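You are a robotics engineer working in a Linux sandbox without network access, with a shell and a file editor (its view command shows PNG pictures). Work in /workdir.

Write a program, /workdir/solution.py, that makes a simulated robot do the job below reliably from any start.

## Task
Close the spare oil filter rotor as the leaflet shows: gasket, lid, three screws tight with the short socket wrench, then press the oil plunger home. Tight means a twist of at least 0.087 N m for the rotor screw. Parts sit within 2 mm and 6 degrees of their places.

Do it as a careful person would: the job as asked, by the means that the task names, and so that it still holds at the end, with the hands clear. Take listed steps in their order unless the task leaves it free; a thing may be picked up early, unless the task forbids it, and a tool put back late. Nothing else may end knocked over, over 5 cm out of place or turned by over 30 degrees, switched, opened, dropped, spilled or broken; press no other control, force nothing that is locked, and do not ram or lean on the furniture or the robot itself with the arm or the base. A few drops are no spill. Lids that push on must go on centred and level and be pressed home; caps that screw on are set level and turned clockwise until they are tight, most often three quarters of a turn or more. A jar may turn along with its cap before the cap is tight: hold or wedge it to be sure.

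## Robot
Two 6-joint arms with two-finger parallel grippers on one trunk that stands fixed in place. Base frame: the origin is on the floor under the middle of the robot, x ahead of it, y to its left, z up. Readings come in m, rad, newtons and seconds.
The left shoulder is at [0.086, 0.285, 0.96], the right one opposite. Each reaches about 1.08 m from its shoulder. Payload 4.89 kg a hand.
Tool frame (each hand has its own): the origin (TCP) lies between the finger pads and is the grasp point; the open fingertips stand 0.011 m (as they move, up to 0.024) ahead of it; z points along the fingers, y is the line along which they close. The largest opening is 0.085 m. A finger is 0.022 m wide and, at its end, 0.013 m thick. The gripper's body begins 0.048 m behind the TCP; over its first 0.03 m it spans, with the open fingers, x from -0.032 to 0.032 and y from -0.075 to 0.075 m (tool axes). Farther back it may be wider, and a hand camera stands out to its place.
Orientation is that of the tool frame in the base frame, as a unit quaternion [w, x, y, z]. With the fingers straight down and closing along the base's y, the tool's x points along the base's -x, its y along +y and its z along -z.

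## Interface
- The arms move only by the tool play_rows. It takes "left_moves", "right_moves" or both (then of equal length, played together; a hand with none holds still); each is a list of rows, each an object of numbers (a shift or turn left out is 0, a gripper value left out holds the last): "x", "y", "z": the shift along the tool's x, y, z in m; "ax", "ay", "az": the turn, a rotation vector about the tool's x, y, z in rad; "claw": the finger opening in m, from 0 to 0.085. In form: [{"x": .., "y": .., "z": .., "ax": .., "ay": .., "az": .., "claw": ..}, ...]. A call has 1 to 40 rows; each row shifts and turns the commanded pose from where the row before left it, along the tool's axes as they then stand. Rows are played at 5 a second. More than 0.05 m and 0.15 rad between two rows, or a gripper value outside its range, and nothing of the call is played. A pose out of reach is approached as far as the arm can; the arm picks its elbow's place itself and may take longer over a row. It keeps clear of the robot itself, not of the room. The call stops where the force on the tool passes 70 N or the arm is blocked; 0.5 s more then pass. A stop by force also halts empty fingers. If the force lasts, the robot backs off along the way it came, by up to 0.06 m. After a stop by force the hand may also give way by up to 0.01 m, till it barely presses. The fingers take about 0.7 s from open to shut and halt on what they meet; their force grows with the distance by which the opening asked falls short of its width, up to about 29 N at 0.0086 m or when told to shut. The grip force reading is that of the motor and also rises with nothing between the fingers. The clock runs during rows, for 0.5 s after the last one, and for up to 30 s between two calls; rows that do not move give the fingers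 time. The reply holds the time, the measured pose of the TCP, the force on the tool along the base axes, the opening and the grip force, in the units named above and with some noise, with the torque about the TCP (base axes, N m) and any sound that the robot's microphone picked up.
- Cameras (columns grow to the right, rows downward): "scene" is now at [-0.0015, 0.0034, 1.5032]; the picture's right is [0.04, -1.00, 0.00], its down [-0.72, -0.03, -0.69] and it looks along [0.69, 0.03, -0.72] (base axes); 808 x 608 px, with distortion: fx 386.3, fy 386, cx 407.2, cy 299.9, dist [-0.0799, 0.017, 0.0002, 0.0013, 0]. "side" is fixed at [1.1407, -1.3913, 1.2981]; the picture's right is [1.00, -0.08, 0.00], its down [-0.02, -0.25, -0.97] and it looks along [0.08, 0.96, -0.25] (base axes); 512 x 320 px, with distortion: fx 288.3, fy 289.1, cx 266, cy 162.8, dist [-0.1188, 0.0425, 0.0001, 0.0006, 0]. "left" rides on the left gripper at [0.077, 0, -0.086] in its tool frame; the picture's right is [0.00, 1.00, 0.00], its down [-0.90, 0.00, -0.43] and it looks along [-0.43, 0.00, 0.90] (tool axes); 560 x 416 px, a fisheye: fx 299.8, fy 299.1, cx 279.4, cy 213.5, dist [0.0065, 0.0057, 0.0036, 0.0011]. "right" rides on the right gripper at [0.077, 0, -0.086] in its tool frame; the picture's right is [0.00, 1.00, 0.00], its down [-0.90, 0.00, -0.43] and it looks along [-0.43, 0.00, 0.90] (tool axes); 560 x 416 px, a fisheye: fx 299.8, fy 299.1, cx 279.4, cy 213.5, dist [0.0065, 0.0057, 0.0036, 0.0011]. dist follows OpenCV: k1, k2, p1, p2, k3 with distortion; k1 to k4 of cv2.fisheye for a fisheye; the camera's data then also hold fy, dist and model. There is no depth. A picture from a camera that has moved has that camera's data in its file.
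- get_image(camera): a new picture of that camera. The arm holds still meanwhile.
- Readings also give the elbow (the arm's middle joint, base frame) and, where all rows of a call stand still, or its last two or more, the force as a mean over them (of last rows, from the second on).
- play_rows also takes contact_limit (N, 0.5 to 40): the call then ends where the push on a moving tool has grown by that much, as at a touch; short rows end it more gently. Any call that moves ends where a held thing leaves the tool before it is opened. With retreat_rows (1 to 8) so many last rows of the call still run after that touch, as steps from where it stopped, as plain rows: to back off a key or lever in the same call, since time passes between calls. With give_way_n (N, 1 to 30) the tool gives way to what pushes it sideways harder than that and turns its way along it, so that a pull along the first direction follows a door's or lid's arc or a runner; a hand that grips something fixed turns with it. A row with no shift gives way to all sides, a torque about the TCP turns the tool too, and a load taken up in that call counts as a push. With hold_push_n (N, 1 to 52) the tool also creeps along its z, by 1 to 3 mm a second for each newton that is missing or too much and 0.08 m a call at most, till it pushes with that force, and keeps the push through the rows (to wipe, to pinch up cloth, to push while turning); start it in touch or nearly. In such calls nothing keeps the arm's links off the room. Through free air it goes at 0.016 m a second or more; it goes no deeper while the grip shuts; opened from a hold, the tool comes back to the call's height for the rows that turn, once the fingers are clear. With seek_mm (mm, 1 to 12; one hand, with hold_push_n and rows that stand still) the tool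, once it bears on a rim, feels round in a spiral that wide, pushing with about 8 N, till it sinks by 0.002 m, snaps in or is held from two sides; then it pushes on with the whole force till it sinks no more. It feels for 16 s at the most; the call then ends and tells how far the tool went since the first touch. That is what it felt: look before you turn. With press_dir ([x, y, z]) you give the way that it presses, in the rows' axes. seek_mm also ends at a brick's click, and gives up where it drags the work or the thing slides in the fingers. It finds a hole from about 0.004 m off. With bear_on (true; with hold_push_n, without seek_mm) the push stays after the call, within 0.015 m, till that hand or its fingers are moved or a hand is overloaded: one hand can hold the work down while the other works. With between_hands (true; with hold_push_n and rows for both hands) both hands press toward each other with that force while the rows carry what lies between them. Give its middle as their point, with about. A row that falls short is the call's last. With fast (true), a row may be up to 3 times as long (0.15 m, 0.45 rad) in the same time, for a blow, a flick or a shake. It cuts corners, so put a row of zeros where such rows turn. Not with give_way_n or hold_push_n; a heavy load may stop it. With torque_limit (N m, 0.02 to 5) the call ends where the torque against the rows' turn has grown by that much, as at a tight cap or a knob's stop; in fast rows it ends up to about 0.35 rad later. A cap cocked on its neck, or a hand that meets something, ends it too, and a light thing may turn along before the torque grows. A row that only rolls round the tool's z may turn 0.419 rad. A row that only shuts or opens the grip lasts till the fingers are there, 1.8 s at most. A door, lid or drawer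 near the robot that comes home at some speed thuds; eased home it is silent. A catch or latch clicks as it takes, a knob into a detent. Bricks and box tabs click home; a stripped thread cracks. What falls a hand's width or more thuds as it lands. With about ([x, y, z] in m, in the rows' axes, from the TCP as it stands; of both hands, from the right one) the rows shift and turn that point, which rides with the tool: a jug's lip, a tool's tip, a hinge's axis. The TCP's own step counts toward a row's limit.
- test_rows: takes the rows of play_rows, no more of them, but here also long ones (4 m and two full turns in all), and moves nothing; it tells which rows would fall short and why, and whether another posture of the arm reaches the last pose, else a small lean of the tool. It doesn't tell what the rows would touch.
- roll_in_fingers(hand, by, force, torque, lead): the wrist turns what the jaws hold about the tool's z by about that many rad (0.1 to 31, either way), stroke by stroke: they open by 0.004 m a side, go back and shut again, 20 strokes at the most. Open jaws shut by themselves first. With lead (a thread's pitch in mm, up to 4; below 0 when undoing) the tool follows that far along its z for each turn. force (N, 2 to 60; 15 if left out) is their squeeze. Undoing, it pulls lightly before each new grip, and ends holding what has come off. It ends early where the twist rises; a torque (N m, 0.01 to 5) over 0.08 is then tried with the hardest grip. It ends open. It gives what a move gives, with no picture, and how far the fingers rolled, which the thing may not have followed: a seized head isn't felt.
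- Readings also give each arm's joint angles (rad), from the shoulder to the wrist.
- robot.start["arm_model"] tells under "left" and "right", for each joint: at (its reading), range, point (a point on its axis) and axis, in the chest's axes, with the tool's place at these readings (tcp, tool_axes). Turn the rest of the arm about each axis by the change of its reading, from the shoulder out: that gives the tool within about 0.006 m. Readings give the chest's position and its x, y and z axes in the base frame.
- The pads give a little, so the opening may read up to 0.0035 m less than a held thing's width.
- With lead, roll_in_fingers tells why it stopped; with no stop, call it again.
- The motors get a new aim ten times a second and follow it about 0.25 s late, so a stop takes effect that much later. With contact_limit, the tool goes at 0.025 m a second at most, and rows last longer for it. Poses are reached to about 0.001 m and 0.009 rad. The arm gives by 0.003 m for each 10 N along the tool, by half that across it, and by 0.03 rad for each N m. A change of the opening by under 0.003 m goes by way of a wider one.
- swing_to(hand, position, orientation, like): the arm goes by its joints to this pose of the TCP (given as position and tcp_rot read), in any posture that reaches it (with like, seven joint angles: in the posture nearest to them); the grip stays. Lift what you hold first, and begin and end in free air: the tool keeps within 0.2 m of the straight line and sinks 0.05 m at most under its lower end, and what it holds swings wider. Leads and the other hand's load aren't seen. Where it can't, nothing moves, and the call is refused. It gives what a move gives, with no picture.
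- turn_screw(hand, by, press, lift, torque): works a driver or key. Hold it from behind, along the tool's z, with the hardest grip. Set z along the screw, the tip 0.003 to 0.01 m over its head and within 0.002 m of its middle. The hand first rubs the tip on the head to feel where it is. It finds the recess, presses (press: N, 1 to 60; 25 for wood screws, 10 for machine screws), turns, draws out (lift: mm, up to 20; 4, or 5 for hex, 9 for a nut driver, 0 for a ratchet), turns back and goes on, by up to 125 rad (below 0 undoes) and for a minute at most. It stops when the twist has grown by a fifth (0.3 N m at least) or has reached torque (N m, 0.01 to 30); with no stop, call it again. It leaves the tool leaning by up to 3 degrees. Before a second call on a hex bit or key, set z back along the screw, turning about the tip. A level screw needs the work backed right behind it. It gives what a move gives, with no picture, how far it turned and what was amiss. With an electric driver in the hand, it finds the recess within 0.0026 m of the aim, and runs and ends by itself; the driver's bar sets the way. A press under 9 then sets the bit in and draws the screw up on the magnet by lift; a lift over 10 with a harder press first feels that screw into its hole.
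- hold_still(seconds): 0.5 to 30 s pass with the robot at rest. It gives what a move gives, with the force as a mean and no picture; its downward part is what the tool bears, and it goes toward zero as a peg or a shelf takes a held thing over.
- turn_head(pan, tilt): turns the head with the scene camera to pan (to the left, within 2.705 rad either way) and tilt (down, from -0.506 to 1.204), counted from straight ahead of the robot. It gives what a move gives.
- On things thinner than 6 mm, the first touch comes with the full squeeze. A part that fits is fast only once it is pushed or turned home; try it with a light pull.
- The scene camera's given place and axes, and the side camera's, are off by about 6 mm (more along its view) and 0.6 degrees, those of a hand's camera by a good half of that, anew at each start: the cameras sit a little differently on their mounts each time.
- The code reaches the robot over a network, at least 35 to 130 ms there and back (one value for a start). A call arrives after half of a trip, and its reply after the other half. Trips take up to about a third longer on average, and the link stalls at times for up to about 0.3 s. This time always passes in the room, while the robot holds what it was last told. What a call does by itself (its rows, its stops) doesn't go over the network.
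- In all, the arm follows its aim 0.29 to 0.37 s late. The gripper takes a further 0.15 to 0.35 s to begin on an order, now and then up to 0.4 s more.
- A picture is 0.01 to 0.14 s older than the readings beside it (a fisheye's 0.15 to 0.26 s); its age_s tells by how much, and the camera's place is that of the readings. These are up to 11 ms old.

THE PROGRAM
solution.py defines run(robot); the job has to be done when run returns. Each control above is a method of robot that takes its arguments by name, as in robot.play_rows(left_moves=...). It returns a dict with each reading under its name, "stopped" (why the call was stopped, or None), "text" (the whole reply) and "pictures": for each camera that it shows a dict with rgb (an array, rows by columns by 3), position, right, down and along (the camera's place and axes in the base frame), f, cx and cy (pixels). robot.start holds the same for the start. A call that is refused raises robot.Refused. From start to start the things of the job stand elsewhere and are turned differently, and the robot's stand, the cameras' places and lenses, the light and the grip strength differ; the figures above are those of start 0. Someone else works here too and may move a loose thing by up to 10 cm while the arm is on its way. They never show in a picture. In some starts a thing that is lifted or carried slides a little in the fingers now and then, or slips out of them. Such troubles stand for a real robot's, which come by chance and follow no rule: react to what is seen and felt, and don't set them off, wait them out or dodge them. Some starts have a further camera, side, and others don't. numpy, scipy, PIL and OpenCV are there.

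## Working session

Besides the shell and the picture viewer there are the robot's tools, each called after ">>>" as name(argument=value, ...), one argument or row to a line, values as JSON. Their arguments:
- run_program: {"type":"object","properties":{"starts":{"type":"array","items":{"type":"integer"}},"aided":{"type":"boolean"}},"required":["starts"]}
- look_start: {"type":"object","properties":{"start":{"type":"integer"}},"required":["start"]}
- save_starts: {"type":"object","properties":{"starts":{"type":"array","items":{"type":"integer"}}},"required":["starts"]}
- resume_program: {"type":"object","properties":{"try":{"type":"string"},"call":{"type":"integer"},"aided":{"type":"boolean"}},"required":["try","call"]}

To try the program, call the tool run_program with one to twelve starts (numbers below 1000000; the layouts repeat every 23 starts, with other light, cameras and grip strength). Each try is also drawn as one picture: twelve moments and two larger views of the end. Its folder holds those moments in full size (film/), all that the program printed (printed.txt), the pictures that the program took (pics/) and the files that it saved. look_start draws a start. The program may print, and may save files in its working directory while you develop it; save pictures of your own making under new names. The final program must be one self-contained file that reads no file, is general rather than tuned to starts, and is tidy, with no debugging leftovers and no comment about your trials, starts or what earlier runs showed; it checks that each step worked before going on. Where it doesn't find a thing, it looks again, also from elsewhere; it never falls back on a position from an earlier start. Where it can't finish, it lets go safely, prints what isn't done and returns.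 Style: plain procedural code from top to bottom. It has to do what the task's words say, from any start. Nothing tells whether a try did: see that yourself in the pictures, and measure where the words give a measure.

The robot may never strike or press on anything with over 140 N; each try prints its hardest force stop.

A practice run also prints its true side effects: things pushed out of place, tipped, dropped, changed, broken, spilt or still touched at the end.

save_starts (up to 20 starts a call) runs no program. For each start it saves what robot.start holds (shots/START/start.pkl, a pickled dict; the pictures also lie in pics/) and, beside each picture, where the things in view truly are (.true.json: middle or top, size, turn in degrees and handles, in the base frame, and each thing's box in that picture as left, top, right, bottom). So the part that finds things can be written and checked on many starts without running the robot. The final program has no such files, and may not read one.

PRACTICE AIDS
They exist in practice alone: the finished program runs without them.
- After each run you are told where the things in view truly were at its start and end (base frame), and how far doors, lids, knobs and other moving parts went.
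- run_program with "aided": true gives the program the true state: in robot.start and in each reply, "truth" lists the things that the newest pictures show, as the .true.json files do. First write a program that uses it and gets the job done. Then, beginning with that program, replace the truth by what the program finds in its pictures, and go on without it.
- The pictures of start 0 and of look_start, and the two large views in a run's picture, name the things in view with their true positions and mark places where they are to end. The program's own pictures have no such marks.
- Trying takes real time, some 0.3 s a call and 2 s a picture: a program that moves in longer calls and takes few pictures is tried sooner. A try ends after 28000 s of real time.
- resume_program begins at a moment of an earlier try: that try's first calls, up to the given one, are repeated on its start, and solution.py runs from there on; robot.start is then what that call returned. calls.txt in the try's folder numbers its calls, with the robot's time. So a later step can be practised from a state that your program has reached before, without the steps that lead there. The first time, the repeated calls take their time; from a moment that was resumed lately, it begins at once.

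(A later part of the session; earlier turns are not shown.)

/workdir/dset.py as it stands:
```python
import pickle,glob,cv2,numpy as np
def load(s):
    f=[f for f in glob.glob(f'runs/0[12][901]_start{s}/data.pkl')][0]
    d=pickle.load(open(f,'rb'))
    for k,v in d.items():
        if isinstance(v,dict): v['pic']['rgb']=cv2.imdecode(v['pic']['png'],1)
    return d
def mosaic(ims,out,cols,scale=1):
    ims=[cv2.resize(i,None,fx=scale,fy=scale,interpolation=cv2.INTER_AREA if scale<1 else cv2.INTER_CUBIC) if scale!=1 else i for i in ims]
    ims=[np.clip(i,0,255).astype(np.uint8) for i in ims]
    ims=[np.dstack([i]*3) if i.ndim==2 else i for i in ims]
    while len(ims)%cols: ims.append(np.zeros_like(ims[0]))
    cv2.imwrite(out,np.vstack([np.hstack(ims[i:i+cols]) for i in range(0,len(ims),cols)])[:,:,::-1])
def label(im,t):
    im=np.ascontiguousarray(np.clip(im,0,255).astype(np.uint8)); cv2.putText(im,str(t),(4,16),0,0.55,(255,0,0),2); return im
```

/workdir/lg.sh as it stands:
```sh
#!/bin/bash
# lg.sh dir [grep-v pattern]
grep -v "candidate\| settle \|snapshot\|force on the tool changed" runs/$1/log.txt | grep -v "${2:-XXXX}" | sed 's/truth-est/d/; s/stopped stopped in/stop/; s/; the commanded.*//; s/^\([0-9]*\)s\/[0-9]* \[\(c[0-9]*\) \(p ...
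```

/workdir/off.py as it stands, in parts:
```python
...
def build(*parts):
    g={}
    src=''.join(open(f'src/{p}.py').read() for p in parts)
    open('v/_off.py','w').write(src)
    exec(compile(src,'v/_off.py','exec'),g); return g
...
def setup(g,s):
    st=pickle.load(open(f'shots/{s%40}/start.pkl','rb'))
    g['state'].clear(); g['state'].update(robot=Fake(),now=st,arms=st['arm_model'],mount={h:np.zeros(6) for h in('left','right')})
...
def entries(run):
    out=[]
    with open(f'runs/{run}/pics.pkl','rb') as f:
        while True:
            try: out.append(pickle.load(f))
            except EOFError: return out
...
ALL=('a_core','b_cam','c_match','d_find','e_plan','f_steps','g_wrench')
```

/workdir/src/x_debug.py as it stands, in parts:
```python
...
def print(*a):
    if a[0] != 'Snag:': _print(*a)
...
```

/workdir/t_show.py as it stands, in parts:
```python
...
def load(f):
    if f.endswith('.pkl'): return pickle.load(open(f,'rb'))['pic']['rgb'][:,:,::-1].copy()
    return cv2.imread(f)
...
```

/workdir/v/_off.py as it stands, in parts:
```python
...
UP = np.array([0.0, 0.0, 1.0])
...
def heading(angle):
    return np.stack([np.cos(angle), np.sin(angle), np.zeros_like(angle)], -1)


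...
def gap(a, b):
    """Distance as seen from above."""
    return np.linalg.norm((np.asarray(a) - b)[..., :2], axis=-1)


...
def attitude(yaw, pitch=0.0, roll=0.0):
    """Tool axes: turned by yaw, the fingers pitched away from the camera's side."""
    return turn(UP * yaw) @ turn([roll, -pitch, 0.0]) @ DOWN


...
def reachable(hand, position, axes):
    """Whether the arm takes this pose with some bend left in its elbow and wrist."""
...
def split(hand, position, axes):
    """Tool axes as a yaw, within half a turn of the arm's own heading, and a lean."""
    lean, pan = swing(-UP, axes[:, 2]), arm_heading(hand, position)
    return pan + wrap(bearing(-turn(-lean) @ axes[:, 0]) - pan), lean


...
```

```bash
cd /workdir; cat > t23.py <<'E'
import sys; from off import *
# t23.py out run:idx[:x0,y0,x1,y1[:scale]] ...   (idx = p-1)
ims=[]; C={}
for a in sys.argv[2:]:
    f=a.split(':'); E=C.setdefault(f[0],None) or entries(f[0]); C[f[0]]=E
    im=cv2.imdecode(E[int(f[1])]['pic']['png'],1)
    if len(f)>2: x0,y0,x1,y1=map(int,f[2].split(',')); im=im[y0:y1,x0:x1]
    k=float(f[3]) if len(f)>3 else 1; im=cv2.resize(im,None,fx=k,fy=k,interpolation=cv2.INTER_CUBIC)
    ims.append(im)
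rows=[[]]
for im in ims:
    if sum(i.shape[1] for i in rows[-1])+im.shape[1]>1700: rows.append([])
    rows[-1].append(im)
R=[]
for r in rows:
    h=max(i.shape[0] for i in r); R.append(np.hstack([np.pad(i,((0,h-i.shape[0]),(0,0),(0,0))) for i in r]))
w=max(r.shape[1] for r in R)
cv2.imwrite(f'v/{sys.argv[1]}.png',np.vstack([np.pad(r,((0,0),(0,w-r.shape[1]),(0,0))) for r in R])[...,::-1])
E
python3 t23.py a1 026_start4:45:100,0,520,416:1.3 026_start4:46:100,0,520,416:1.3 026_start13:48:100,60,460,380:1.6
```

```text
(no output)
```

View /workdir/v/a1.png

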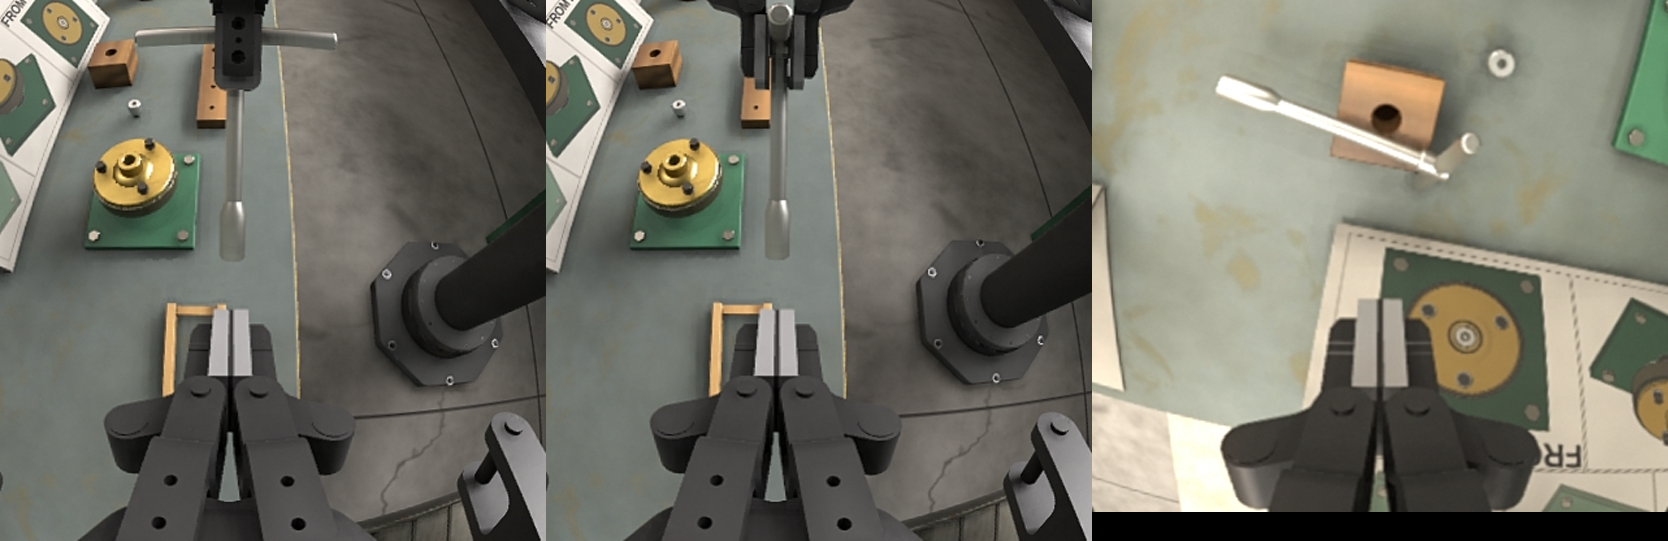

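```bash
cd /workdir; f(){ ./lg.sh 026_start$1 "plan \|in hole\|before d" | sed -n "/$2/,/$3/p" | cut -d' ' -f2- | sed 's/ screw//' | cut -c1-105 | head -${4:-45}; }; echo == 5; f 5 "done fit_lid" "cannot be"; echo == 9; f 9 "done fit_gasket" SNAG; echo == 8; f 8 "SNAG fit_screws a screw" "c183"
```

```text
== 5
c97p29 done fit_lid
c101p30 still_there [1.67,-3.6] 0.05
c101p30 check before d [-17.26,-51.42,-2.85] tilt 95 yaw -12.0 0.0 [0.71,-0.27,0.745]
c111p33 search [0.7101,-0.2797,0.7423] [0.36,0.87,0.34] 0.5327
c111p33 check found d [-3.69,2.5,-0.83] tilt 95 yaw -12.0 67.5 [0.71,-0.27,0.745]
c114p34 still_there [0.32,0.17] 0.58
c114p34 check before d [-0.47,1.2,0.15] tilt 0 yaw 126.0 0.0 [0.647,0.039,0.748]
c118p34 shut 9.4 [0.02,-0.21,0.3]
c123p34 stop row 26 (left hand): the force on the tool passed its limit at 70 N (the readings are from af
c123p34 touch [0.0,0.0] [0.34,-0.55,7.21]
c129p35 inspect [-1.81,0.0,10.96] [-0.01,6.09,-0.0] 0.31
c129p35 check inspected d [-4.15,4.96,6.34] tilt 55 yaw 179.0 6.7 [0.642,0.137,0.919]
c131p36 inspect [0.0,0.96,-2.21] [3.45,-0.01,-0.0] 0.35
c131p36 check inspected d [-2.42,7.12,0.79] tilt 43 yaw 91.0 -71.9 [0.643,0.14,0.917]
c136p36 touch [0.0,0.0] [1.54,-0.07,-0.81]
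c139p37 SNAG fit_screws a does not stand in its hole
c156p41 still_there [-0.34,0.46] 0.57
c156p41 check before d [-0.44,0.48,0.15] tilt 0 yaw 100.0 0.0 [0.72,-0.024,0.748]
c161p41 shut 8.0 [-0.24,0.3,0.5]
c166p41 touch [0.0,0.0] [-0.17,-0.85,11.5]
c172p42 inspect [-17.51,0.06,-18.35] [-0.06,-21.31,-0.01] 0.18
c172p42 check inspected d [-13.16,13.23,-12.85] tilt 46 yaw 51.0 -35.8 [0.645,0.14,0.921]
c174p43 inspect [0.0,-0.56,0.66] [-1.28,0.01,0.01] 0.06
c174p43 check inspected d [-0.5,2.96,-22.76] tilt 46 yaw 159.0 34.4 [0.645,0.141,0.921]
c175p43 SNAG fit_screws the cannot be brought to its place
== 9
c73p25 done fit_gasket
c77p26 still_there lid [0.23,0.1] 0.57
c77p26 check lid before d [0.85,0.77,0.25] tilt 0 yaw -127.0 -36.8 [0.843,0.114,0.752]
c81p26 shut lid 20.4 [-0.19,-0.13,-0.11]
c85p27 in hand lid [-0.7,-0.6,0.0] -0.2865 0.368
c85p27 check lid in hand d [0.18,0.86,0.36] tilt 0 yaw 150.0 -120.4 [0.786,0.018,0.822]
c88p27 touch lid [0.0,0.0] [0.22,0.98,0.4]
c91p28 laid lid [0.49,0.65] -2.99 0.46
c91p28 check lid laid d [0.11,0.99,0.25] tilt 0 yaw 147.0 -123.0 [0.785,0.021,0.8]
c96p29 laid lid [0.66,0.62] -2.36 0.49
c96p29 check lid laid d [-0.06,0.03,0.25] tilt 0 yaw 148.0 -122.3 [0.785,0.02,0.8]
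c101p30 laid lid [0.69,0.16] -2.36 0.51
c101p30 check lid laid d [-0.09,0.49,0.25] tilt 0 yaw 148.0 -122.3 [0.785,0.02,0.8]
c106p31 laid lid [0.67,0.13] -2.13 0.5
c106p31 check lid laid d [-0.07,0.52,0.25] tilt 0 yaw 148.0 -122.1 [0.785,0.02,0.8]
c111p32 SNAG fit_lid the lid does not lie in its place
== 8
c123p34 SNAG fit_screws a does not stand in its hole
c137p37 check set d [0.03,1.07,0.15] tilt 0 yaw 104.0 0.0 [0.763,-0.03,0.8]
c140p38 still_there [-0.09,0.13] 0.77
c140p38 check before d [-1.0,1.78,-0.3] tilt 102 yaw -139.0 112.5 [0.613,-0.278,0.745]
c145p38 shut 4.3 [-0.53,-0.17,0.03]
c150p39 inspect [-10.46,0.01,-13.19] [0.0,-12.23,-0.01] 0.3
c150p39 check inspected d [-11.52,10.73,-10.94] tilt 98 yaw -81.0 88.3 [0.643,0.04,0.919]
c152p40 inspect [-0.02,-4.51,3.57] [-4.06,0.02,-0.01] 0.0
c152p40 check inspected d [-5.02,-0.35,-17.15] tilt 56 yaw -41.0 95.5 [0.643,0.04,0.919]
c160p40 shut 0.3 [-0.31,-0.49,0.21]
c162p40 SNAG fit_screws the was not passed on
c170p41 inspect [-9.88,0.09,-14.84] [0.01,2.95,0.01] 0.31
c170p41 check inspected d [-21.17,21.93,-14.96] tilt 97 yaw -81.0 91.8 [0.633,0.052,0.914]
c172p42 inspect [0.02,-5.0,1.63] [-4.04,-0.01,-0.0] 0.0
c172p42 check inspected d [-9.2,1.81,-33.45] tilt 56 yaw -40.0 101.9 [0.64,0.041,0.904]
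c181p42 shut 0.0 [0.48,0.36,0.12]
c183p42 SNAG fit_screws the was not passed on
```

```bash
cd /workdir; for s in 4 5 6 7 8 10 11 12 13 14 16; do echo -n "$s: "; ./lg.sh 026_start$s | grep " laid [gl]" | awk '{printf "%s %s %s | ", substr($4,1,1), $5, $6}'; echo; done; grep -A3 "c123 " runs/026_start5/log.txt | head -3; B=200,110,360,250:3; python3 t23.py a1 026_start5:34:$B 026_start5:35:$B 026_start5:41:$B 026_start8:38:$B 026_start8:39:$B 026_start4:57:$B 026_start4:58:$B 026_start7:64:$B 026_start7:65:$B
```

```text
4: g [2.49,0.35] -6.03 | g [-0.2,0.27] -1.9 | g [0.01,0.07] -1.16 | l [0.45,0.87] 0.16 | 
5: g [3.55,1.34] 6.69 | g [0.14,0.04] 1.65 | g [0.3,-0.51] 0.79 | l [0.06,0.07] -0.07 | 
6: g [-1.2,-0.95] 2.34 | g [-0.2,-0.38] 0.79 | l [0.86,-0.19] 0.16 | 
7: g [0.02,-1.89] 1.88 | g [-0.86,-1.18] 0.62 | l [1.19,0.73] 0.16 | 
8: g [0.07,-2.14] 1.25 | g [0.11,-0.05] 0.85 | l [0.61,-0.85] 0.16 | 
10: g [0.19,-0.16] -0.47 | l [1.02,1.31] -0.07 | 
11: g [0.53,0.47] 0.16 | l [0.11,-0.42] 2.11 | l [0.28,-0.16] 0.79 | 
12: g [-1.21,-0.08] 0.16 | l [0.54,0.58] -0.7 | 
13: g [0.39,0.0] 0.39 | l [1.17,0.4] -0.07 | 
14: g [-0.8,1.29] -0.7 | l [-0.91,0.05] -0.93 | 
16: g [0.08,-0.11] -0.7 | l [1.24,0.59] -0.93 | 
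209s/388 [c123 p34] stopped stopped in row 26 (left hand): the force on the tool passed its limit at 70 N (the readings are from after the
209s/388 [c123 p34] touch screw [0.0,0.0] [0.34,-0.55,7.21]
219s/405 [c129 p35] inspect screw [-1.81,0.0,10.96] [-0.01,6.09,-0.0] 0.31
```

View /workdir/v/a1.png

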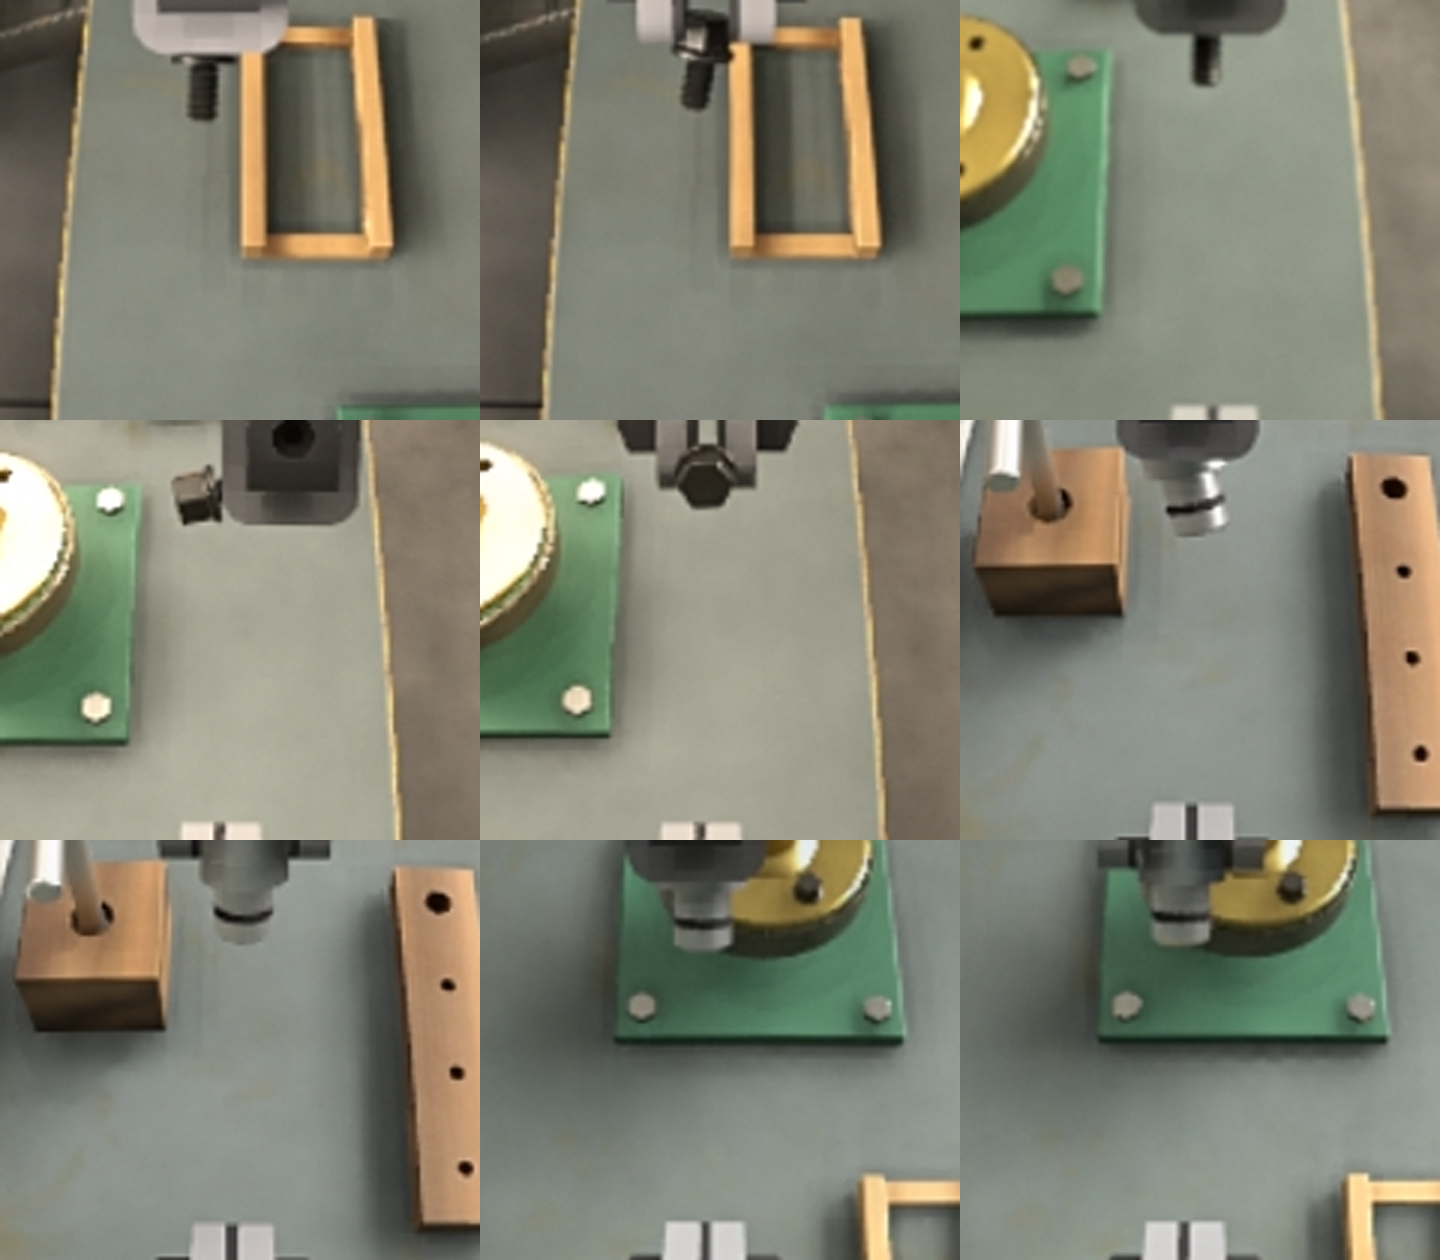

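```bash
cd /workdir; f(){ ./lg.sh 026_start$1 "plan \|in hole\|does not stand\|torque\|stroke\| set d\|inspected" | sed -n "/done fit_lid/,/done fit_screws/p" | cut -d' ' -f2- | sed 's/ screw//; s/check //; s/still_there/ST/' | cut -c1-95 | head -${2:-45}; }; for s in 6 12 14 16; do echo == $s; f $s 34; done; grep "^screw\|rotor screw" runs/026_start8/printed.txt | head
```

```text
== 6
c96p28 done fit_lid
c100p29 ST [0.12,0.05] 0.58
c100p29 before d [-1.07,-0.09,0.15] tilt 0 yaw 16.0 0.0 [0.626,0.101,0.748]
c104p29 shut 8.1 [-0.58,0.46,-0.1]
c109p29 touch [0.0,0.0] [0.75,-0.43,-0.1]
c126p33 set d [-0.67,0.07,0.15] tilt 0 yaw 46.0 0.0 [0.763,0.02,0.8]
c129p34 ST [-0.14,0.22] 0.58
c129p34 before d [-0.49,0.01,0.15] tilt 0 yaw -133.0 0.0 [0.641,-0.045,0.748]
c136p34 shut 9.3 [0.76,0.21,0.7]
c141p34 touch [0.0,0.0] [-0.44,0.13,5.2]
c142p34 stop row 2 (right hand): the held thing left the tool
c142p34 SNAG fit_screws stopped in row 2 (right hand): the held thing left the tool
c157p37 set d [-0.69,0.35,0.15] tilt 0 yaw -101.0 0.0 [0.721,-0.004,0.8]
c160p38 ST [0.15,-0.27] 0.61
c160p38 before d [-0.56,-0.02,0.15] tilt 0 yaw -13.0 0.0 [0.783,-0.076,0.748]
c164p38 shut 8.2 [-0.51,0.45,0.3]
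c170p38 touch [0.0,0.0] [0.13,-0.61,1.1]
c187p42 set d [-0.65,-0.14,0.15] tilt 0 yaw 15.0 0.0 [0.721,0.044,0.8]
c187p42 done fit_screws
== 12
c87p27 done fit_lid
c91p28 ST [-0.18,-0.12] 0.6
c91p28 before d [0.26,0.3,0.15] tilt 0 yaw -49.0 0.0 [0.673,0.118,0.748]
c95p28 shut 9.6 [-0.18,-0.05,-1.1]
c101p28 touch [0.0,0.0] [0.19,0.57,-0.1]
c118p32 set d [0.29,0.56,0.15] tilt 0 yaw -58.0 0.0 [0.813,0.07,0.8]
c121p33 ST [0.45,-0.38] 0.6
c121p33 before d [0.62,0.44,0.15] tilt 0 yaw 158.0 0.0 [0.847,-0.02,0.748]
c127p33 shut 9.2 [-0.27,0.33,-0.2]
c132p33 touch [0.0,0.0] [0.41,0.52,2.4]
c149p37 set d [0.29,0.31,0.15] tilt 0 yaw -170.0 0.0 [0.771,0.094,0.8]
c152p38 ST [0.12,-0.1] 0.51
c152p38 before d [1.28,0.37,0.15] tilt 0 yaw -30.0 0.0 [0.764,-0.111,0.748]
c156p38 shut 9.4 [-0.18,0.07,0.1]
c162p38 touch [0.0,0.0] [-0.14,0.28,0.1]
c188p45 search [0.7057,-0.0272,0.7503] [0.87,0.36,0.34] 0.3967
c188p45 found d [58.03,69.62,46.17] tilt 0 yaw 14.0 22.5 [0.771,0.046,0.8]
c191p46 ST [-4.24,1.1] 0.09
c191p46 before d [58.03,69.62,46.17] tilt 0 yaw 14.0 22.5 [0.771,0.046,0.8]
c215p57 search [0.8409,-0.1086,0.7423] [-0.87,0.36,0.34] 0.3879
c215p57 found d [-62.63,150.94,54.17] tilt 0 yaw 14.0 157.5 [0.771,0.046,0.8]
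c215p57 SNAG fit_screws the is out of reach
c229p60 set d [0.29,0.8,0.15] tilt 0 yaw 14.0 0.0 [0.771,0.046,0.8]
c229p60 done fit_screws
== 14
c93p27 done fit_lid
c97p28 ST [-4.58,3.3] 0.06
c97p28 before d [13.09,-67.87,-2.85] tilt 81 yaw -157.0 0.0 [0.732,-0.198,0.745]
c107p31 search [0.7343,-0.2168,0.7471] [0.0,0.98,-0.19] 0.569
c107p31 found d [0.7,-1.07,-0.3] tilt 102 yaw 170.0 -90.0 [0.735,-0.21,0.745]
c110p32 ST [-0.0,0.15] 0.64
c110p32 before d [0.04,-0.27,0.15] tilt 0 yaw -10.0 0.0 [0.642,-0.009,0.748]
c115p32 shut 9.2 [0.49,-0.44,0.4]
c124p32 touch [0.0,0.0] [-0.39,-0.36,1.6]
c141p36 set d [0.45,-0.39,0.15] tilt 0 yaw 43.0 0.0 [0.763,0.07,0.8]
c144p37 ST [0.19,-0.31] 0.63
c144p37 before d [0.3,-0.46,0.15] tilt 0 yaw 115.0 0.0 [0.671,0.153,0.748]
c149p37 shut 8.4 [-0.7,-0.29,-0.0]
c156p37 touch [0.0,0.0] [0.23,-0.66,0.7]
c173p41 set d [0.44,-0.13,0.15] tilt 0 yaw -135.0 0.0 [0.721,0.046,0.8]
c176p42 ST [0.69,1.09] 0.58
c176p42 before d [0.68,-1.0,-0.3] tilt 102 yaw 170.0 -80.8 [0.735,-0.21,0.745]
c181p42 shut 4.6 [0.04,-0.43,-0.37]
c186p43 inspect [-0.11,0.0,1.03] [0.0,0.74,-0.0] 0.41
c188p44 inspect [0.03,-2.11,4.9] [-2.09,0.01,0.01] 0.03
c195p44 shut 9.2 [0.63,0.54,-0.18]
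c197p44 handed over 0.0092
c204p44 touch [0.0,0.0] [-0.17,-0.82,5.72]
c206p44 touch [0.25,0.25] [0.49,0.45,5.73]
c208p44 touch [-0.5,0.25] [-0.51,-0.26,5.62]
c213p44 touch [-0.5,0.75] [-0.43,0.76,5.72]
c216p44 touch [0.75,-0.5] [1.16,-1.33,5.72]
c220p44 touch [0.75,-0.25] [0.66,-1.03,5.72]
c226p45 inspect [-8.94,0.02,-0.59] [0.03,12.52,-0.01] 0.14
c228p46 inspect [-0.0,-0.14,-0.78] [3.95,0.01,-0.02] 0.17
c235p46 touch [0.0,0.0] [0.5,-1.19,8.12]
c241p47 inspect [-3.45,0.05,-8.02] [0.02,25.29,0.15] 0.23
c243p48 inspect [-0.01,-2.93,-3.61] [-3.91,0.01,0.01] 0.05
c244p48 SNAG fit_screws the cannot be brought to its place
== 16
c87p27 done fit_lid
c91p28 ST [0.14,-0.21] 0.54
c91p28 before d [-0.02,0.83,0.15] tilt 0 yaw -72.0 0.0 [0.705,0.112,0.748]
c98p28 shut 7.9 [-0.08,0.13,0.7]
c104p28 touch [0.0,0.0] [0.64,0.41,0.3]
c124p33 ST [0.77,-0.38] 0.59
c124p33 before d [0.26,1.42,0.15] tilt 0 yaw 92.0 0.0 [0.739,-0.144,0.748]
c128p33 shut 8.3 [-0.26,-0.11,-0.1]
c133p33 touch [0.0,0.0] [-0.24,0.0,4.2]
c138p33 touch [0.75,0.0] [1.34,-0.16,4.2]
c140p33 touch [0.25,0.75] [-0.28,0.26,4.3]
c143p33 touch [0.25,-0.75] [-0.18,-0.44,4.1]
c145p33 touch [0.5,0.75] [0.32,0.56,4.3]
c148p33 touch [-1.25,0.0] [-0.96,0.24,4.4]
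c154p34 inspect [-19.88,0.1,9.83] [-0.08,-14.88,-0.01] 0.27
c156p35 inspect [0.0,-2.86,0.94] [3.76,0.01,0.02] 0.18
c162p35 touch [0.0,0.0] [-0.46,1.86,-3.16]
c165p36 set d [-0.44,0.83,0.15] tilt 0 yaw -75.0 0.0 [0.813,0.12,0.8]
c165p36 done
c169p37 ST [0.51,0.45] 0.58
c169p37 before d [-0.26,1.61,0.15] tilt 0 yaw 130.0 0.0 [0.869,0.027,0.748]
c174p37 shut 9.2 [0.61,0.04,-0.1]
c179p37 touch [0.0,0.0] [0.03,0.03,0.4]
c196p41 set d [-0.51,0.46,0.15] tilt 0 yaw 178.0 0.0 [0.771,0.144,0.8]
c205p44 search [0.7223,0.0253,0.7551] [-0.98,0.0,-0.19] 0.5316
c205p44 found d [56.53,118.74,46.7] tilt 0 yaw 178.0 -0.0 [0.771,0.144,0.8]
c205p44 SNAG fit_screws the is out of reach
c219p47 SNAG fit_screws the is out of reach
c233p50 SNAG fit_screws the is out of reach
c236p50 done clear_away
c236p50 end
```

```bash
cd /workdir; B=240,100,320,180:4; python3 t23.py a1 026_start16:33:$B 026_start16:34:$B 026_start14:42:$B 026_start14:43:$B 026_start14:44:$B 026_start14:45:$B 026_start6:51:$B 026_start6:52:$B 026_start16:30:220,150,340,270:2.66 026_start16:35:220,150,340,270:2.66;  ./lg.sh 026_start16 | grep "inspected"; ./lg.sh 026_start14 | grep "inspected"
```

```text
248 c154p34 check screw inspected d [-18.33,-6.71,6.99] tilt 46 yaw -178.0 68.1 [0.691,0.056,0.92]
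251 c156p35 check screw inspected d [-1.84,-20.92,-5.93] tilt 44 yaw -88.0 169.7 [0.693,0.055,0.919]
289 c186p43 check screw inspected d [-0.13,-0.87,0.65] tilt 96 yaw -98.0 75.3 [0.744,-0.045,0.92]
292 c188p44 check screw inspected d [-2.38,-3.29,4.43] tilt 144 yaw -51.0 92.8 [0.747,-0.046,0.919]
358 c226p45 check screw inspected d [-6.42,-1.39,-0.71] tilt 44 yaw -26.0 171.0 [0.751,-0.046,0.92]
361 c228p46 check screw inspected d [-0.75,1.89,-5.96] tilt 43 yaw -131.0 89.1 [0.744,-0.05,0.923]
386 c241p47 check screw inspected d [-12.53,-6.95,-6.41] tilt 44 yaw -26.0 150.8 [0.739,-0.047,0.918]
389 c243p48 check screw inspected d [2.85,-0.19,-17.29] tilt 43 yaw -131.0 91.5 [0.746,-0.044,0.916]
```

View /workdir/v/a1.png

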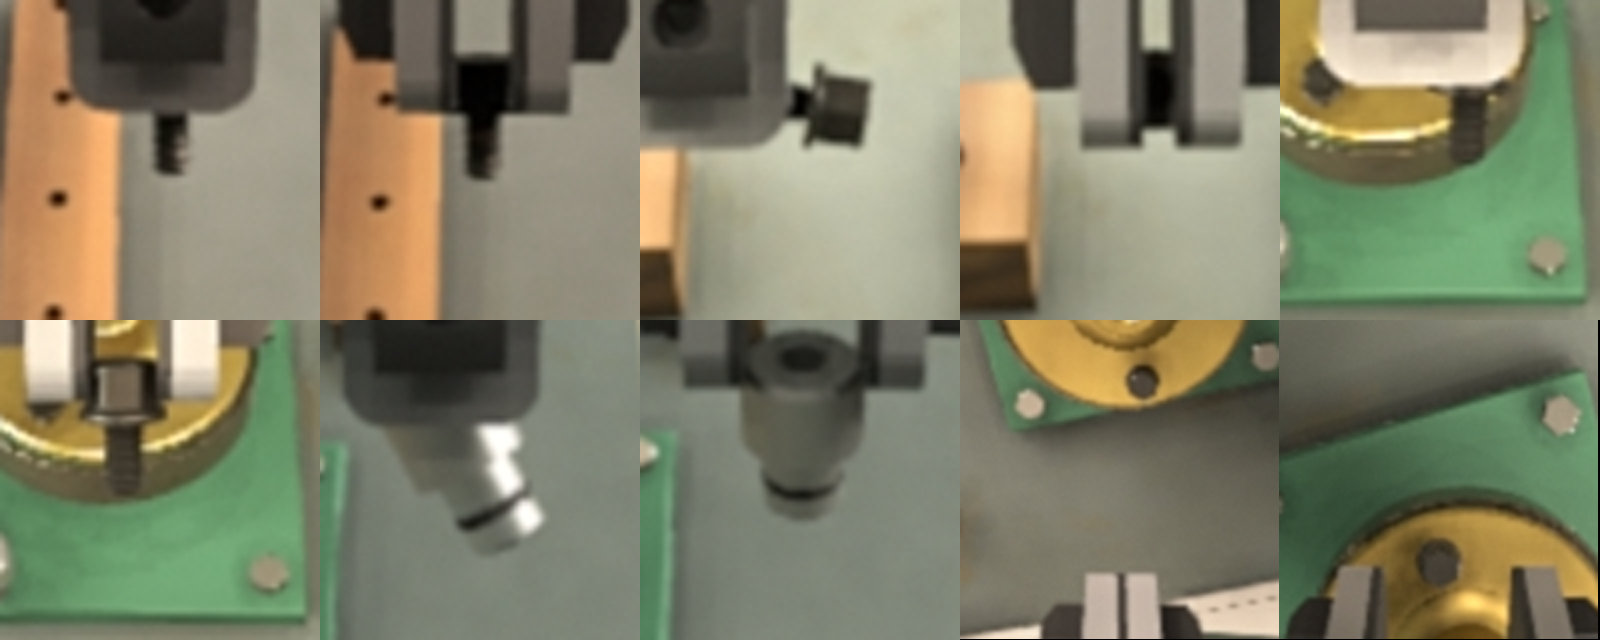

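```bash
cd /workdir; grep -n -A32 "^def fit_plunger" v/src_023/*.py | cut -d- -f3- | cut -c1-130 | head -60; grep -n -A22 "^def feel_in\|^def seek\|^def insert" v/src_023/*.py | cut -d- -f3- | cut -c1-130 | head -50; grep -h "plunger" runs/023_*/log.txt runs/021_*/log.txt | grep -v "candidate\|check\|plan\|still\|rotor" | cut -c1-150 | head -30
```

```text
v/src_023/f_steps.py:246:def fit_plunger():
    seats = [seats_on_rotor(state["rotor"][0], FACE + 0.01, 24)]
    hand = pick_up("plunger", seats)
    seat = carry(hand, seats, 0.025)
    snapshot(hand, "plunger in hand")  #D
    insert(hand, seat, FACE + 0.02, 8.0)
    part = let_go(hand)
    back_off(hand)
    top = seat[0] + 0.022 * UP
    axes = attitude(arm_heading(hand, top))
    move(hand, *drawn_in(hand, top + (fingertips(0.0) + 0.015) * UP, axes), claw=0.0)
    feel(hand, -0.02 * UP, 0.002, 4.0)
    play(hand, [{}] * 8, hold_push_n=20)
    note("plunger pressed", (pose(hand)[0][2] - fingertips(0.0) - top[2]) * 1e3)  #D
    back_off(hand)
    part.update(origin=seat[0], axes=seat[1], fitted=True)
    snapshot(hand, "plunger set"); check(part, "set")  #D
v/src_023/f_steps.py:218:def insert(hand, seat, mouth, force):
    """Feels the held part into a hole whose mouth is at this height."""
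    along = unit(at_height(pose(hand)[1][:, 0], 0.0))
    across = np.cross(UP, along)
    for ahead, aside in ((0, 0), (1, 0), (-1, 0), (0, 1), (0, -1), (2, 0), (-2, 0), (3, 0), (-3, 0)):
        aim(hand, at_height(seat[0] + 0.001 * (ahead * along + aside * across), mouth + 0.003), seat[1])
        reached = lower(hand, seat[0][2] - 0.002, force)
        note("insert", ahead, aside, (pose_in(hand)[0] - seat[0]) * 1e3, quiet=reached < mouth - 0.003)  #D
        if reached < mouth - 0.003:
            return
        feel(hand, 0.003 * UP, 0.003, 20.0)
    raise Snag("the hole was not found")


def fit_screw():
    taken = [part["origin"] for part in state["parts"] if part["kind"] == "screw" and part.get("fitted")]
    holes = [hole for hole in holes_of(*state["rotor"]) if all(gap(hole, other) > 0.01 for other in taken)]
    seats = [seats_on_rotor(hole, FACE, 24) for hole in sorted(holes, key=lambda hole: -hole[0])]
    hand = pick_up("screw", seats)
    seat = carry(hand, seats, 0.02)
    snapshot(hand, "screw in hand")  #D
    insert(hand, seat, FACE + 0.004, 3.0)
    part = let_go(hand)grep: runs/021_*/log.txt: No such file or directory
```

```bash
cd /workdir; ./lg.sh 026_start8 "plan " | sed -n '/done fit_lid/,/SNAG/p' | cut -c1-110 | head -9; ./lg.sh 026_start11 "plan \| set d" | sed -n '3,/done fit_lid/p' | grep "shut\|stop\|found\|sound" | cut -c1-120; for d in runs/02[0-5]_*; do echo "$d: $(cat $d/printed.txt $d/log.txt 2>/dev/null| grep -i "search\|left the tool\|moved\|lost\|slid" | cut -c1-90 | head -3 | tr '\n' '|')"; done; ls runs/026_start8
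```

```text
158 c93p28 done fit_lid
166 c97p29 still_there screw [-4.8,-4.8] 0.04
166 c97p29 check screw before d [-25.1,56.97,-2.85] tilt 101 yaw -144.0 0.0 [0.622,-0.297,0.745]
181 c107p32 search screw [0.6103,-0.2723,0.7471] [0.38,-0.91,-0.19] 0.7049
181 c107p32 check screw found d [-1.0,1.82,-0.3] tilt 102 yaw -139.0 112.5 [0.613,-0.278,0.745]
190 c110p33 still_there screw [-0.43,-0.13] 0.63
190 c110p33 check screw before d [0.31,1.02,0.15] tilt 0 yaw 118.0 0.0 [0.631,0.22,0.748]
198 c115p33 shut screw 8.1 [-0.11,-0.18,-0.1]
210 c120p33 touch screw [0.0,0.0] [0.15,0.94,-0.2]
94 c57p22 shut gasket 73.7 [-0.31,0.06,-0.3]
98 c59p22 stop row 12 (left hand): the held thing left the tool
98 c59p22 sound ['heard: thud']
98 c59p22 SNAG fit_gasket stopped in row 12 (left hand): the held thing left the tool
118 c74p25 check gasket found d [-0.16,-1.19,7.25] tilt 11 yaw -45.0 43.9 [0.715,0.139,0.748]
130 c82p26 shut gasket 73.6 [-0.62,-0.38,-0.2]
132 c83p26 stop row 5 (left hand): the held thing left the tool
132 c83p26 SNAG fit_gasket stopped in row 5 (left hand): the held thing left the tool
155 c98p29 check gasket found d [-0.29,-0.26,5.25] tilt 8 yaw -56.0 33.7 [0.723,0.148,0.746]
167 c105p30 shut gasket 74.0 [-0.33,0.14,-0.2]
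199 c129p33 shut lid 20.7 [0.14,0.41,-0.21]
204 c131p33 stop row 8 (left hand): the held thing left the tool
204 c131p33 sound ['heard: thud']
204 c131p33 SNAG fit_lid stopped in row 8 (left hand): the held thing left the tool
224 c146p36 check lid found d [-0.07,0.35,1.25] tilt 3 yaw -77.0 13.3 [0.756,0.159,0.753]
235 c153p37 shut lid 20.6 [-0.76,0.43,-0.71]
237 c154p37 stop row 5 (left hand): the held thing left the tool
237 c154p37 SNAG fit_lid stopped in row 5 (left hand): the held thing left the tool
259 c169p40 check lid found d [0.25,0.45,1.25] tilt 4 yaw -62.0 28.0 [0.751,0.146,0.753]
270 c176p41 shut lid 20.5 [0.09,0.68,-1.01]
runs/020_start0: 
runs/020_start10: 
runs/020_start11: 
runs/020_start12: 
runs/020_start13: 
runs/020_start14: 
runs/020_start15: 
runs/020_start2: 
runs/020_start4: 
runs/020_start5: 
runs/020_start8: 
runs/020_start9: 
runs/021_start16: 
runs/021_start17: 
runs/021_start18: 
runs/021_start19: 
runs/021_start20: 
runs/021_start21: 
runs/021_start22: 
runs/022_start8: 
runs/023_start0: 358s/625 [c240 p34] stopped stopped in row 2 (right hand): the held thing left the tool; t|358s/625 [c240 p34] SNAG fit_screw stopped in row 2 (right hand): the held thing left the |377s/653 [c253 p37] search screw [0.6226,0.139,0.74] [0.0,0.0,1.0] 0.6181|
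runs/023_start1: <run_path>.Snag: stopped in row 3 (left hand): the held thing left the tool; the commanded|357s/631 [c254 p38] search screw [0.6764,0.1479,0.7471] [0.91,-0.38,-0.19] 0.6511|380s/656 [c269 p39] stopped stopped in row 5 (left hand): the held thing left the tool; th|
runs/023_start2: 391s/650 [c271 p38] search screw [0.6726,0.147,0.74] [0.0,0.0,1.0] 0.5433|
runs/023_start3: 155s/275 [c94 p25] stopped stopped in row 5 (left hand): the held thing left the tool; the|155s/275 [c94 p25] SNAG fit_lid stopped in row 5 (left hand): the held thing left the tool|172s/303 [c107 p28] search lid [0.7996,0.1282,0.74] [0.0,0.0,1.0] 0.7524|
runs/024_start0: 
runs/025_start2: 
calls.txt
film
film.png
log.txt
pics
pics.pkl
printed.txt
solution.py
state_0000_study_bench.z
state_0049_fit_gasket.z
state_0076_fit_lid.z
state_0093_fit_screws.z
state_0128_fit_screws.z
state_0166_fit_screws.z
state_0187_fit_screws.z
state_0206_fit_screws.z
state_0221_clear_away.z
```

```bash
cd /workdir; for s in 10 7; do echo; echo == $s; ./lg.sh 026_start$s | sed -n '/done fit_screws/,/done tighten/p' | grep "stroke\|height\|inspect \|SNAG" | awk '{ if ($3=="stroke") {split($5,a,/[][,]/); printf " (%s>%.1f %.1f,%.1f%s)", $4,a[4],a[2],a[3],($7=="True"?" T\n":"")} else printf "\n%s %s %s %s %s\n", $2,$3,$5,$6,$7 }' | grep -v '^$' | cut -c1-330; done
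```

```text
== 10
c208p45 inspect [-2.69,0.01,1.25] [-0.0,-0.44,0.0] 0.41
c210p46 inspect [-0.02,-0.4,-2.32] [-0.22,-0.0,0.0] 0.33
 (0.9>0.2 -0.7,0.5) (0.3>-0.2 -0.4,0.6)
c228p46 wrench [-0.33,-0.23,5.96]  
c234p47 inspect [2.52,-0.02,8.28] [-0.0,0.29,0.0] 0.42
c236p48 inspect [0.0,-0.76,-2.54] [0.15,-0.0,0.0] 0.42
 (0.2>-0.5 -0.2,0.5) (-0.4>-1.1 -0.1,0.9) (-1.0>-1.5 0.1,-0.3) (-1.7>-2.5 0.5,-0.4) (-2.5>-2.5 -0.0,-0.9) (-2.4>-2.5 0.7,-0.7) (-2.6>-2.5 0.6,-0.9) (2.2>-3.4 1.4,1.3 T
)
c307p48 wrench [0.45,-0.43,7.53]  
c313p49 inspect [-0.13,0.01,8.22] [0.0,0.44,-0.0] 0.48
c315p50 inspect [0.0,0.54,-1.5] [-0.09,-0.0,-0.0] 0.39
 (-4.0>-9.7 -5.7,2.9) (-4.0>-9.8 -5.0,2.5) (-4.0>-9.8 -5.6,2.9) (-4.7>-9.6 -6.0,2.4) (-4.0>-9.9 -5.5,2.8) (-4.9>-9.9 -5.3,2.8) (-4.7>-9.6 -6.0,2.2) (-4.9>-9.6 -6.1,2.0) (-4.3>-9.8 -6.5,1.7) (-5.0>-10.1 -5.6,2.2)
c376p51 inspect [9.38,0.04,0.65] [-0.02,4.62,0.0] 0.45
c378p52 inspect [0.01,0.16,-2.11] [-0.09,-0.0,-0.0] 0.4
 (0.8>0.2 0.2,0.5) (0.2>-0.3 -0.5,0.2) (-0.2>-1.0 -0.6,1.1) (-0.1>-0.8 -0.4,1.5) (-0.7>-1.2 -0.5,2.0) (-1.3>-1.9 -0.6,1.1) (-1.9>-1.8 -1.9,1.7) (-1.7>-1.9 -0.9,1.1) (-1.7>-1.8 -2.0,1.1) (-1.7>-1.8 -2.5,2.2)
c434p53 inspect [-12.2,0.07,3.17] [-0.03,-5.94,0.01] 0.49
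c436p54 inspect [0.0,-0.55,-2.61] [0.27,0.0,0.0] 0.39
 (-2.1>-8.9 -4.6,2.8) (-2.5>-8.8 -5.0,1.9) (-4.8>-9.3 -4.6,1.4) (-2.1>-1.8 0.8,-1.4) (-2.1>-2.0 0.1,-1.0) (-2.1>-2.2 -0.2,-1.8) (-2.0>-2.0 0.4,-0.4) (-2.1>-2.4 1.1,0.1) (-2.1>-2.1 0.9,-1.0) (-2.1>-2.2 0.7,-0.4)
c494p55 inspect [4.52,0.01,3.11] [-0.01,2.21,0.0] 0.47
c496p56 inspect [0.02,0.3,-3.3] [-0.55,0.0,-0.0] 0.46
 (-1.9>-8.5 -6.0,2.5) (-1.9>-9.0 -5.5,2.7) (-2.0>-1.9 0.7,-0.3) (-2.0>-2.0 0.6,-0.8) (-2.0>-2.0 0.4,0.2) (-2.0>-2.0 1.4,-0.8) (-2.1>-1.9 0.1,0.2) (-2.3>-2.0 0.3,-1.2) (-2.1>-1.9 -0.7,1.2) (-2.0>-1.9 -0.8,0.3)
c550p57 inspect [5.54,0.02,2.3] [-0.0,2.41,-0.01] 0.46
c552p58 inspect [0.0,-0.68,-1.04] [0.62,-0.0,0.0] 0.44
c553p58 SNAG a screw did
c561p59 inspect [-4.16,0.05,-1.07] [-0.02,-1.77,-0.0] 0.45
c563p60 inspect [0.01,0.36,-3.18] [-0.06,-0.0,-0.0] 0.39
 (-1.8>-1.7 0.2,-0.0)

== 7
c183p39 inspect [-2.08,0.0,0.57] [0.0,0.0,0.0] 0.38
c185p40 inspect [-0.0,-0.67,-1.95] [-0.08,0.0,0.0] 0.31
 (1.3>0.5 -0.9,0.4) (0.7>-5.4 -1.2,-0.4)
c200p40 wrench [-0.29,0.59,3.6]  
c206p41 inspect [4.63,0.02,10.09] [0.02,1.77,-0.01] 0.4
c208p42 inspect [-0.01,-0.56,-1.77] [0.11,0.0,-0.0] 0.38
 (0.3>-0.4 -0.2,0.6) (-0.4>-1.1 -0.3,0.6) (-1.1>-1.8 -0.5,0.1) (-1.8>-2.5 0.2,0.7) (-2.5>-8.2 2.0,0.1 T
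)
c269p42 wrench [0.12,-0.01,4.83]  
c275p43 inspect [10.51,-0.01,4.6] [-0.0,4.91,0.01] 0.43
c277p44 inspect [-0.01,0.53,-2.37] [-0.06,-0.0,0.0] 0.35
 (2.2>1.6 -0.6,0.9) (1.4>0.8 -1.3,1.1) (-5.2>-9.0 0.3,2.3) (1.0>0.1 -0.8,1.1) (0.3>-0.5 -1.1,1.4) (-0.2>-1.1 -0.9,1.1) (-4.5>-10.8 1.8,0.6) (-3.4>-4.0 -2.2,1.6) (-3.6>-3.9 -2.4,1.7) (-2.0>-1.9 -1.7,2.6)
c341p45 inspect [-7.14,-0.04,2.49] [0.02,-3.29,-0.0] 0.41
c343p46 inspect [-0.01,-0.75,-1.91] [0.04,-0.0,-0.0] 0.35
 (-2.0>-7.7 -1.4,-0.6 T
) (1.9>1.0 -1.6,-0.7) (1.5>0.9 -0.7,1.2) (1.0>0.4 -1.0,1.5) (0.2>-0.1 -1.0,2.1) (-2.8>-3.5 -1.3,0.5) (-1.0>-1.6 -1.3,1.0) (-1.4>-1.5 -0.5,1.8) (-1.6>-1.5 -0.9,1.4) (-1.7>-1.6 -1.0,1.1) (-4.4>-8.7 -4.8,3.0)
c437p47 inspect [5.73,-0.03,1.52] [0.01,3.0,-0.0] 0.42
c439p48 inspect [-0.01,0.43,-1.26] [-0.15,-0.0,0.0] 0.36
 (-2.5>-8.5 -1.8,0.2 T
)
```

```bash
cd /workdir; cat > t24.py <<'E'
from off import *
g=build(*ALL); setup(g,10); S=g['state']; globals().update({k:g[k] for k in ('reachable','attitude','heading','UP','gap','arm_heading')})
b=np.array(S['arms']['right']['point'][0]); print(b)
for z in (0.77,0.82,0.86,0.89,0.92,0.935,0.96):
    for r in np.arange(1.0,0.6,-0.005):
        p=b*[1,1,0]+r*heading(np.array(0.4))+z*UP
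        if reachable('right',p,attitude(0.4)): print(z,round(r,3),end=' | '); break
print()
for sh in ((0,0),(.05,0),(.05,.05),(0,.05),(.05,-.05),(0,-.05),(0,-.1),(0,-.15)):
    c=np.array([0.735+sh[0],0.07+sh[1],0]); w=np.array([0.8+sh[0],-0.13+sh[1],0])
    print(sh,{h:(np.round([gap(c+0.028*heading(np.array(a)),S['arms'][h]['point'][0]) for a in g['THIRDS']],3).tolist(),round(float(gap(w,S['arms'][h]['point'][0])),3)) for h in('left','right')})
E
python3 t24.py; python3 - <<'E'
import pickle,numpy as np
st=pickle.load(open('/workdir/shots/10/start.pkl','rb')); m=st['arm_model']['right']
for k in ('at','range','point','axis','tcp'): print(k,np.round(m[k],3).tolist())
E
```

```text
[ 0.06 -0.42  0.  ]
0.77 0.92 | 0.82 0.915 | 0.86 0.905 | 0.89 0.9 | 0.92 0.895 | 0.935 0.89 | 0.96 0.885 | 
(0, 0) {'left': ([0.785, 0.737, 0.76], 0.922), 'right': ([0.857, 0.837, 0.809], 0.795)}
(0.05, 0) {'left': ([0.83, 0.782, 0.803], 0.963), 'right': ([0.898, 0.877, 0.85], 0.842)}
(0.05, 0.05) {'left': ([0.811, 0.763, 0.781], 0.935), 'right': ([0.927, 0.908, 0.878], 0.86)}
(0, 0.05) {'left': ([0.764, 0.716, 0.736], 0.893), 'right': ([0.886, 0.869, 0.838], 0.814)}
(0.05, -0.05) {'left': ([0.853, 0.804, 0.828], 0.992), 'right': ([0.872, 0.849, 0.824], 0.826)}
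(0, -0.05) {'left': ([0.809, 0.76, 0.785], 0.953), 'right': ([0.829, 0.808, 0.781], 0.778)}
(0, -0.1) {'left': ([0.835, 0.786, 0.814], 0.985), 'right': ([0.804, 0.78, 0.755], 0.764)}
(0, -0.15) {'left': ([0.863, 0.814, 0.844], 1.019), 'right': ([0.781, 0.755, 0.733], 0.753)}
at [0.018, 0.364, 0.0, 1.384, 1.748, 1.571, 0.018]
range [[-2.967, 2.967], [-1.658, 1.955], [0.0, 0.0], [0.035, 2.862], [-1.152, 4.765], [-2.967, 2.967], [-3.054, 3.054]]
point [[0.06, -0.42, 0.0], [0.058, -0.282, 0.0], [0.058, -0.282, 0.0], [0.211, -0.41, 0.397], [0.597, -0.403, 0.328], [0.595, -0.276, 0.328], [0.695, -0.274, 0.228]]
axis [[0.0, 0.0, 1.0], [-0.018, 1.0, 0.0], [0.0, 0.0, 0.0], [-0.018, 1.0, 0.0], [0.018, -1.0, 0.0], [-1.0, -0.018, -0.0], [0.0, -0.0, -1.0]]
tcp [0.695, -0.274, 0.086]
```

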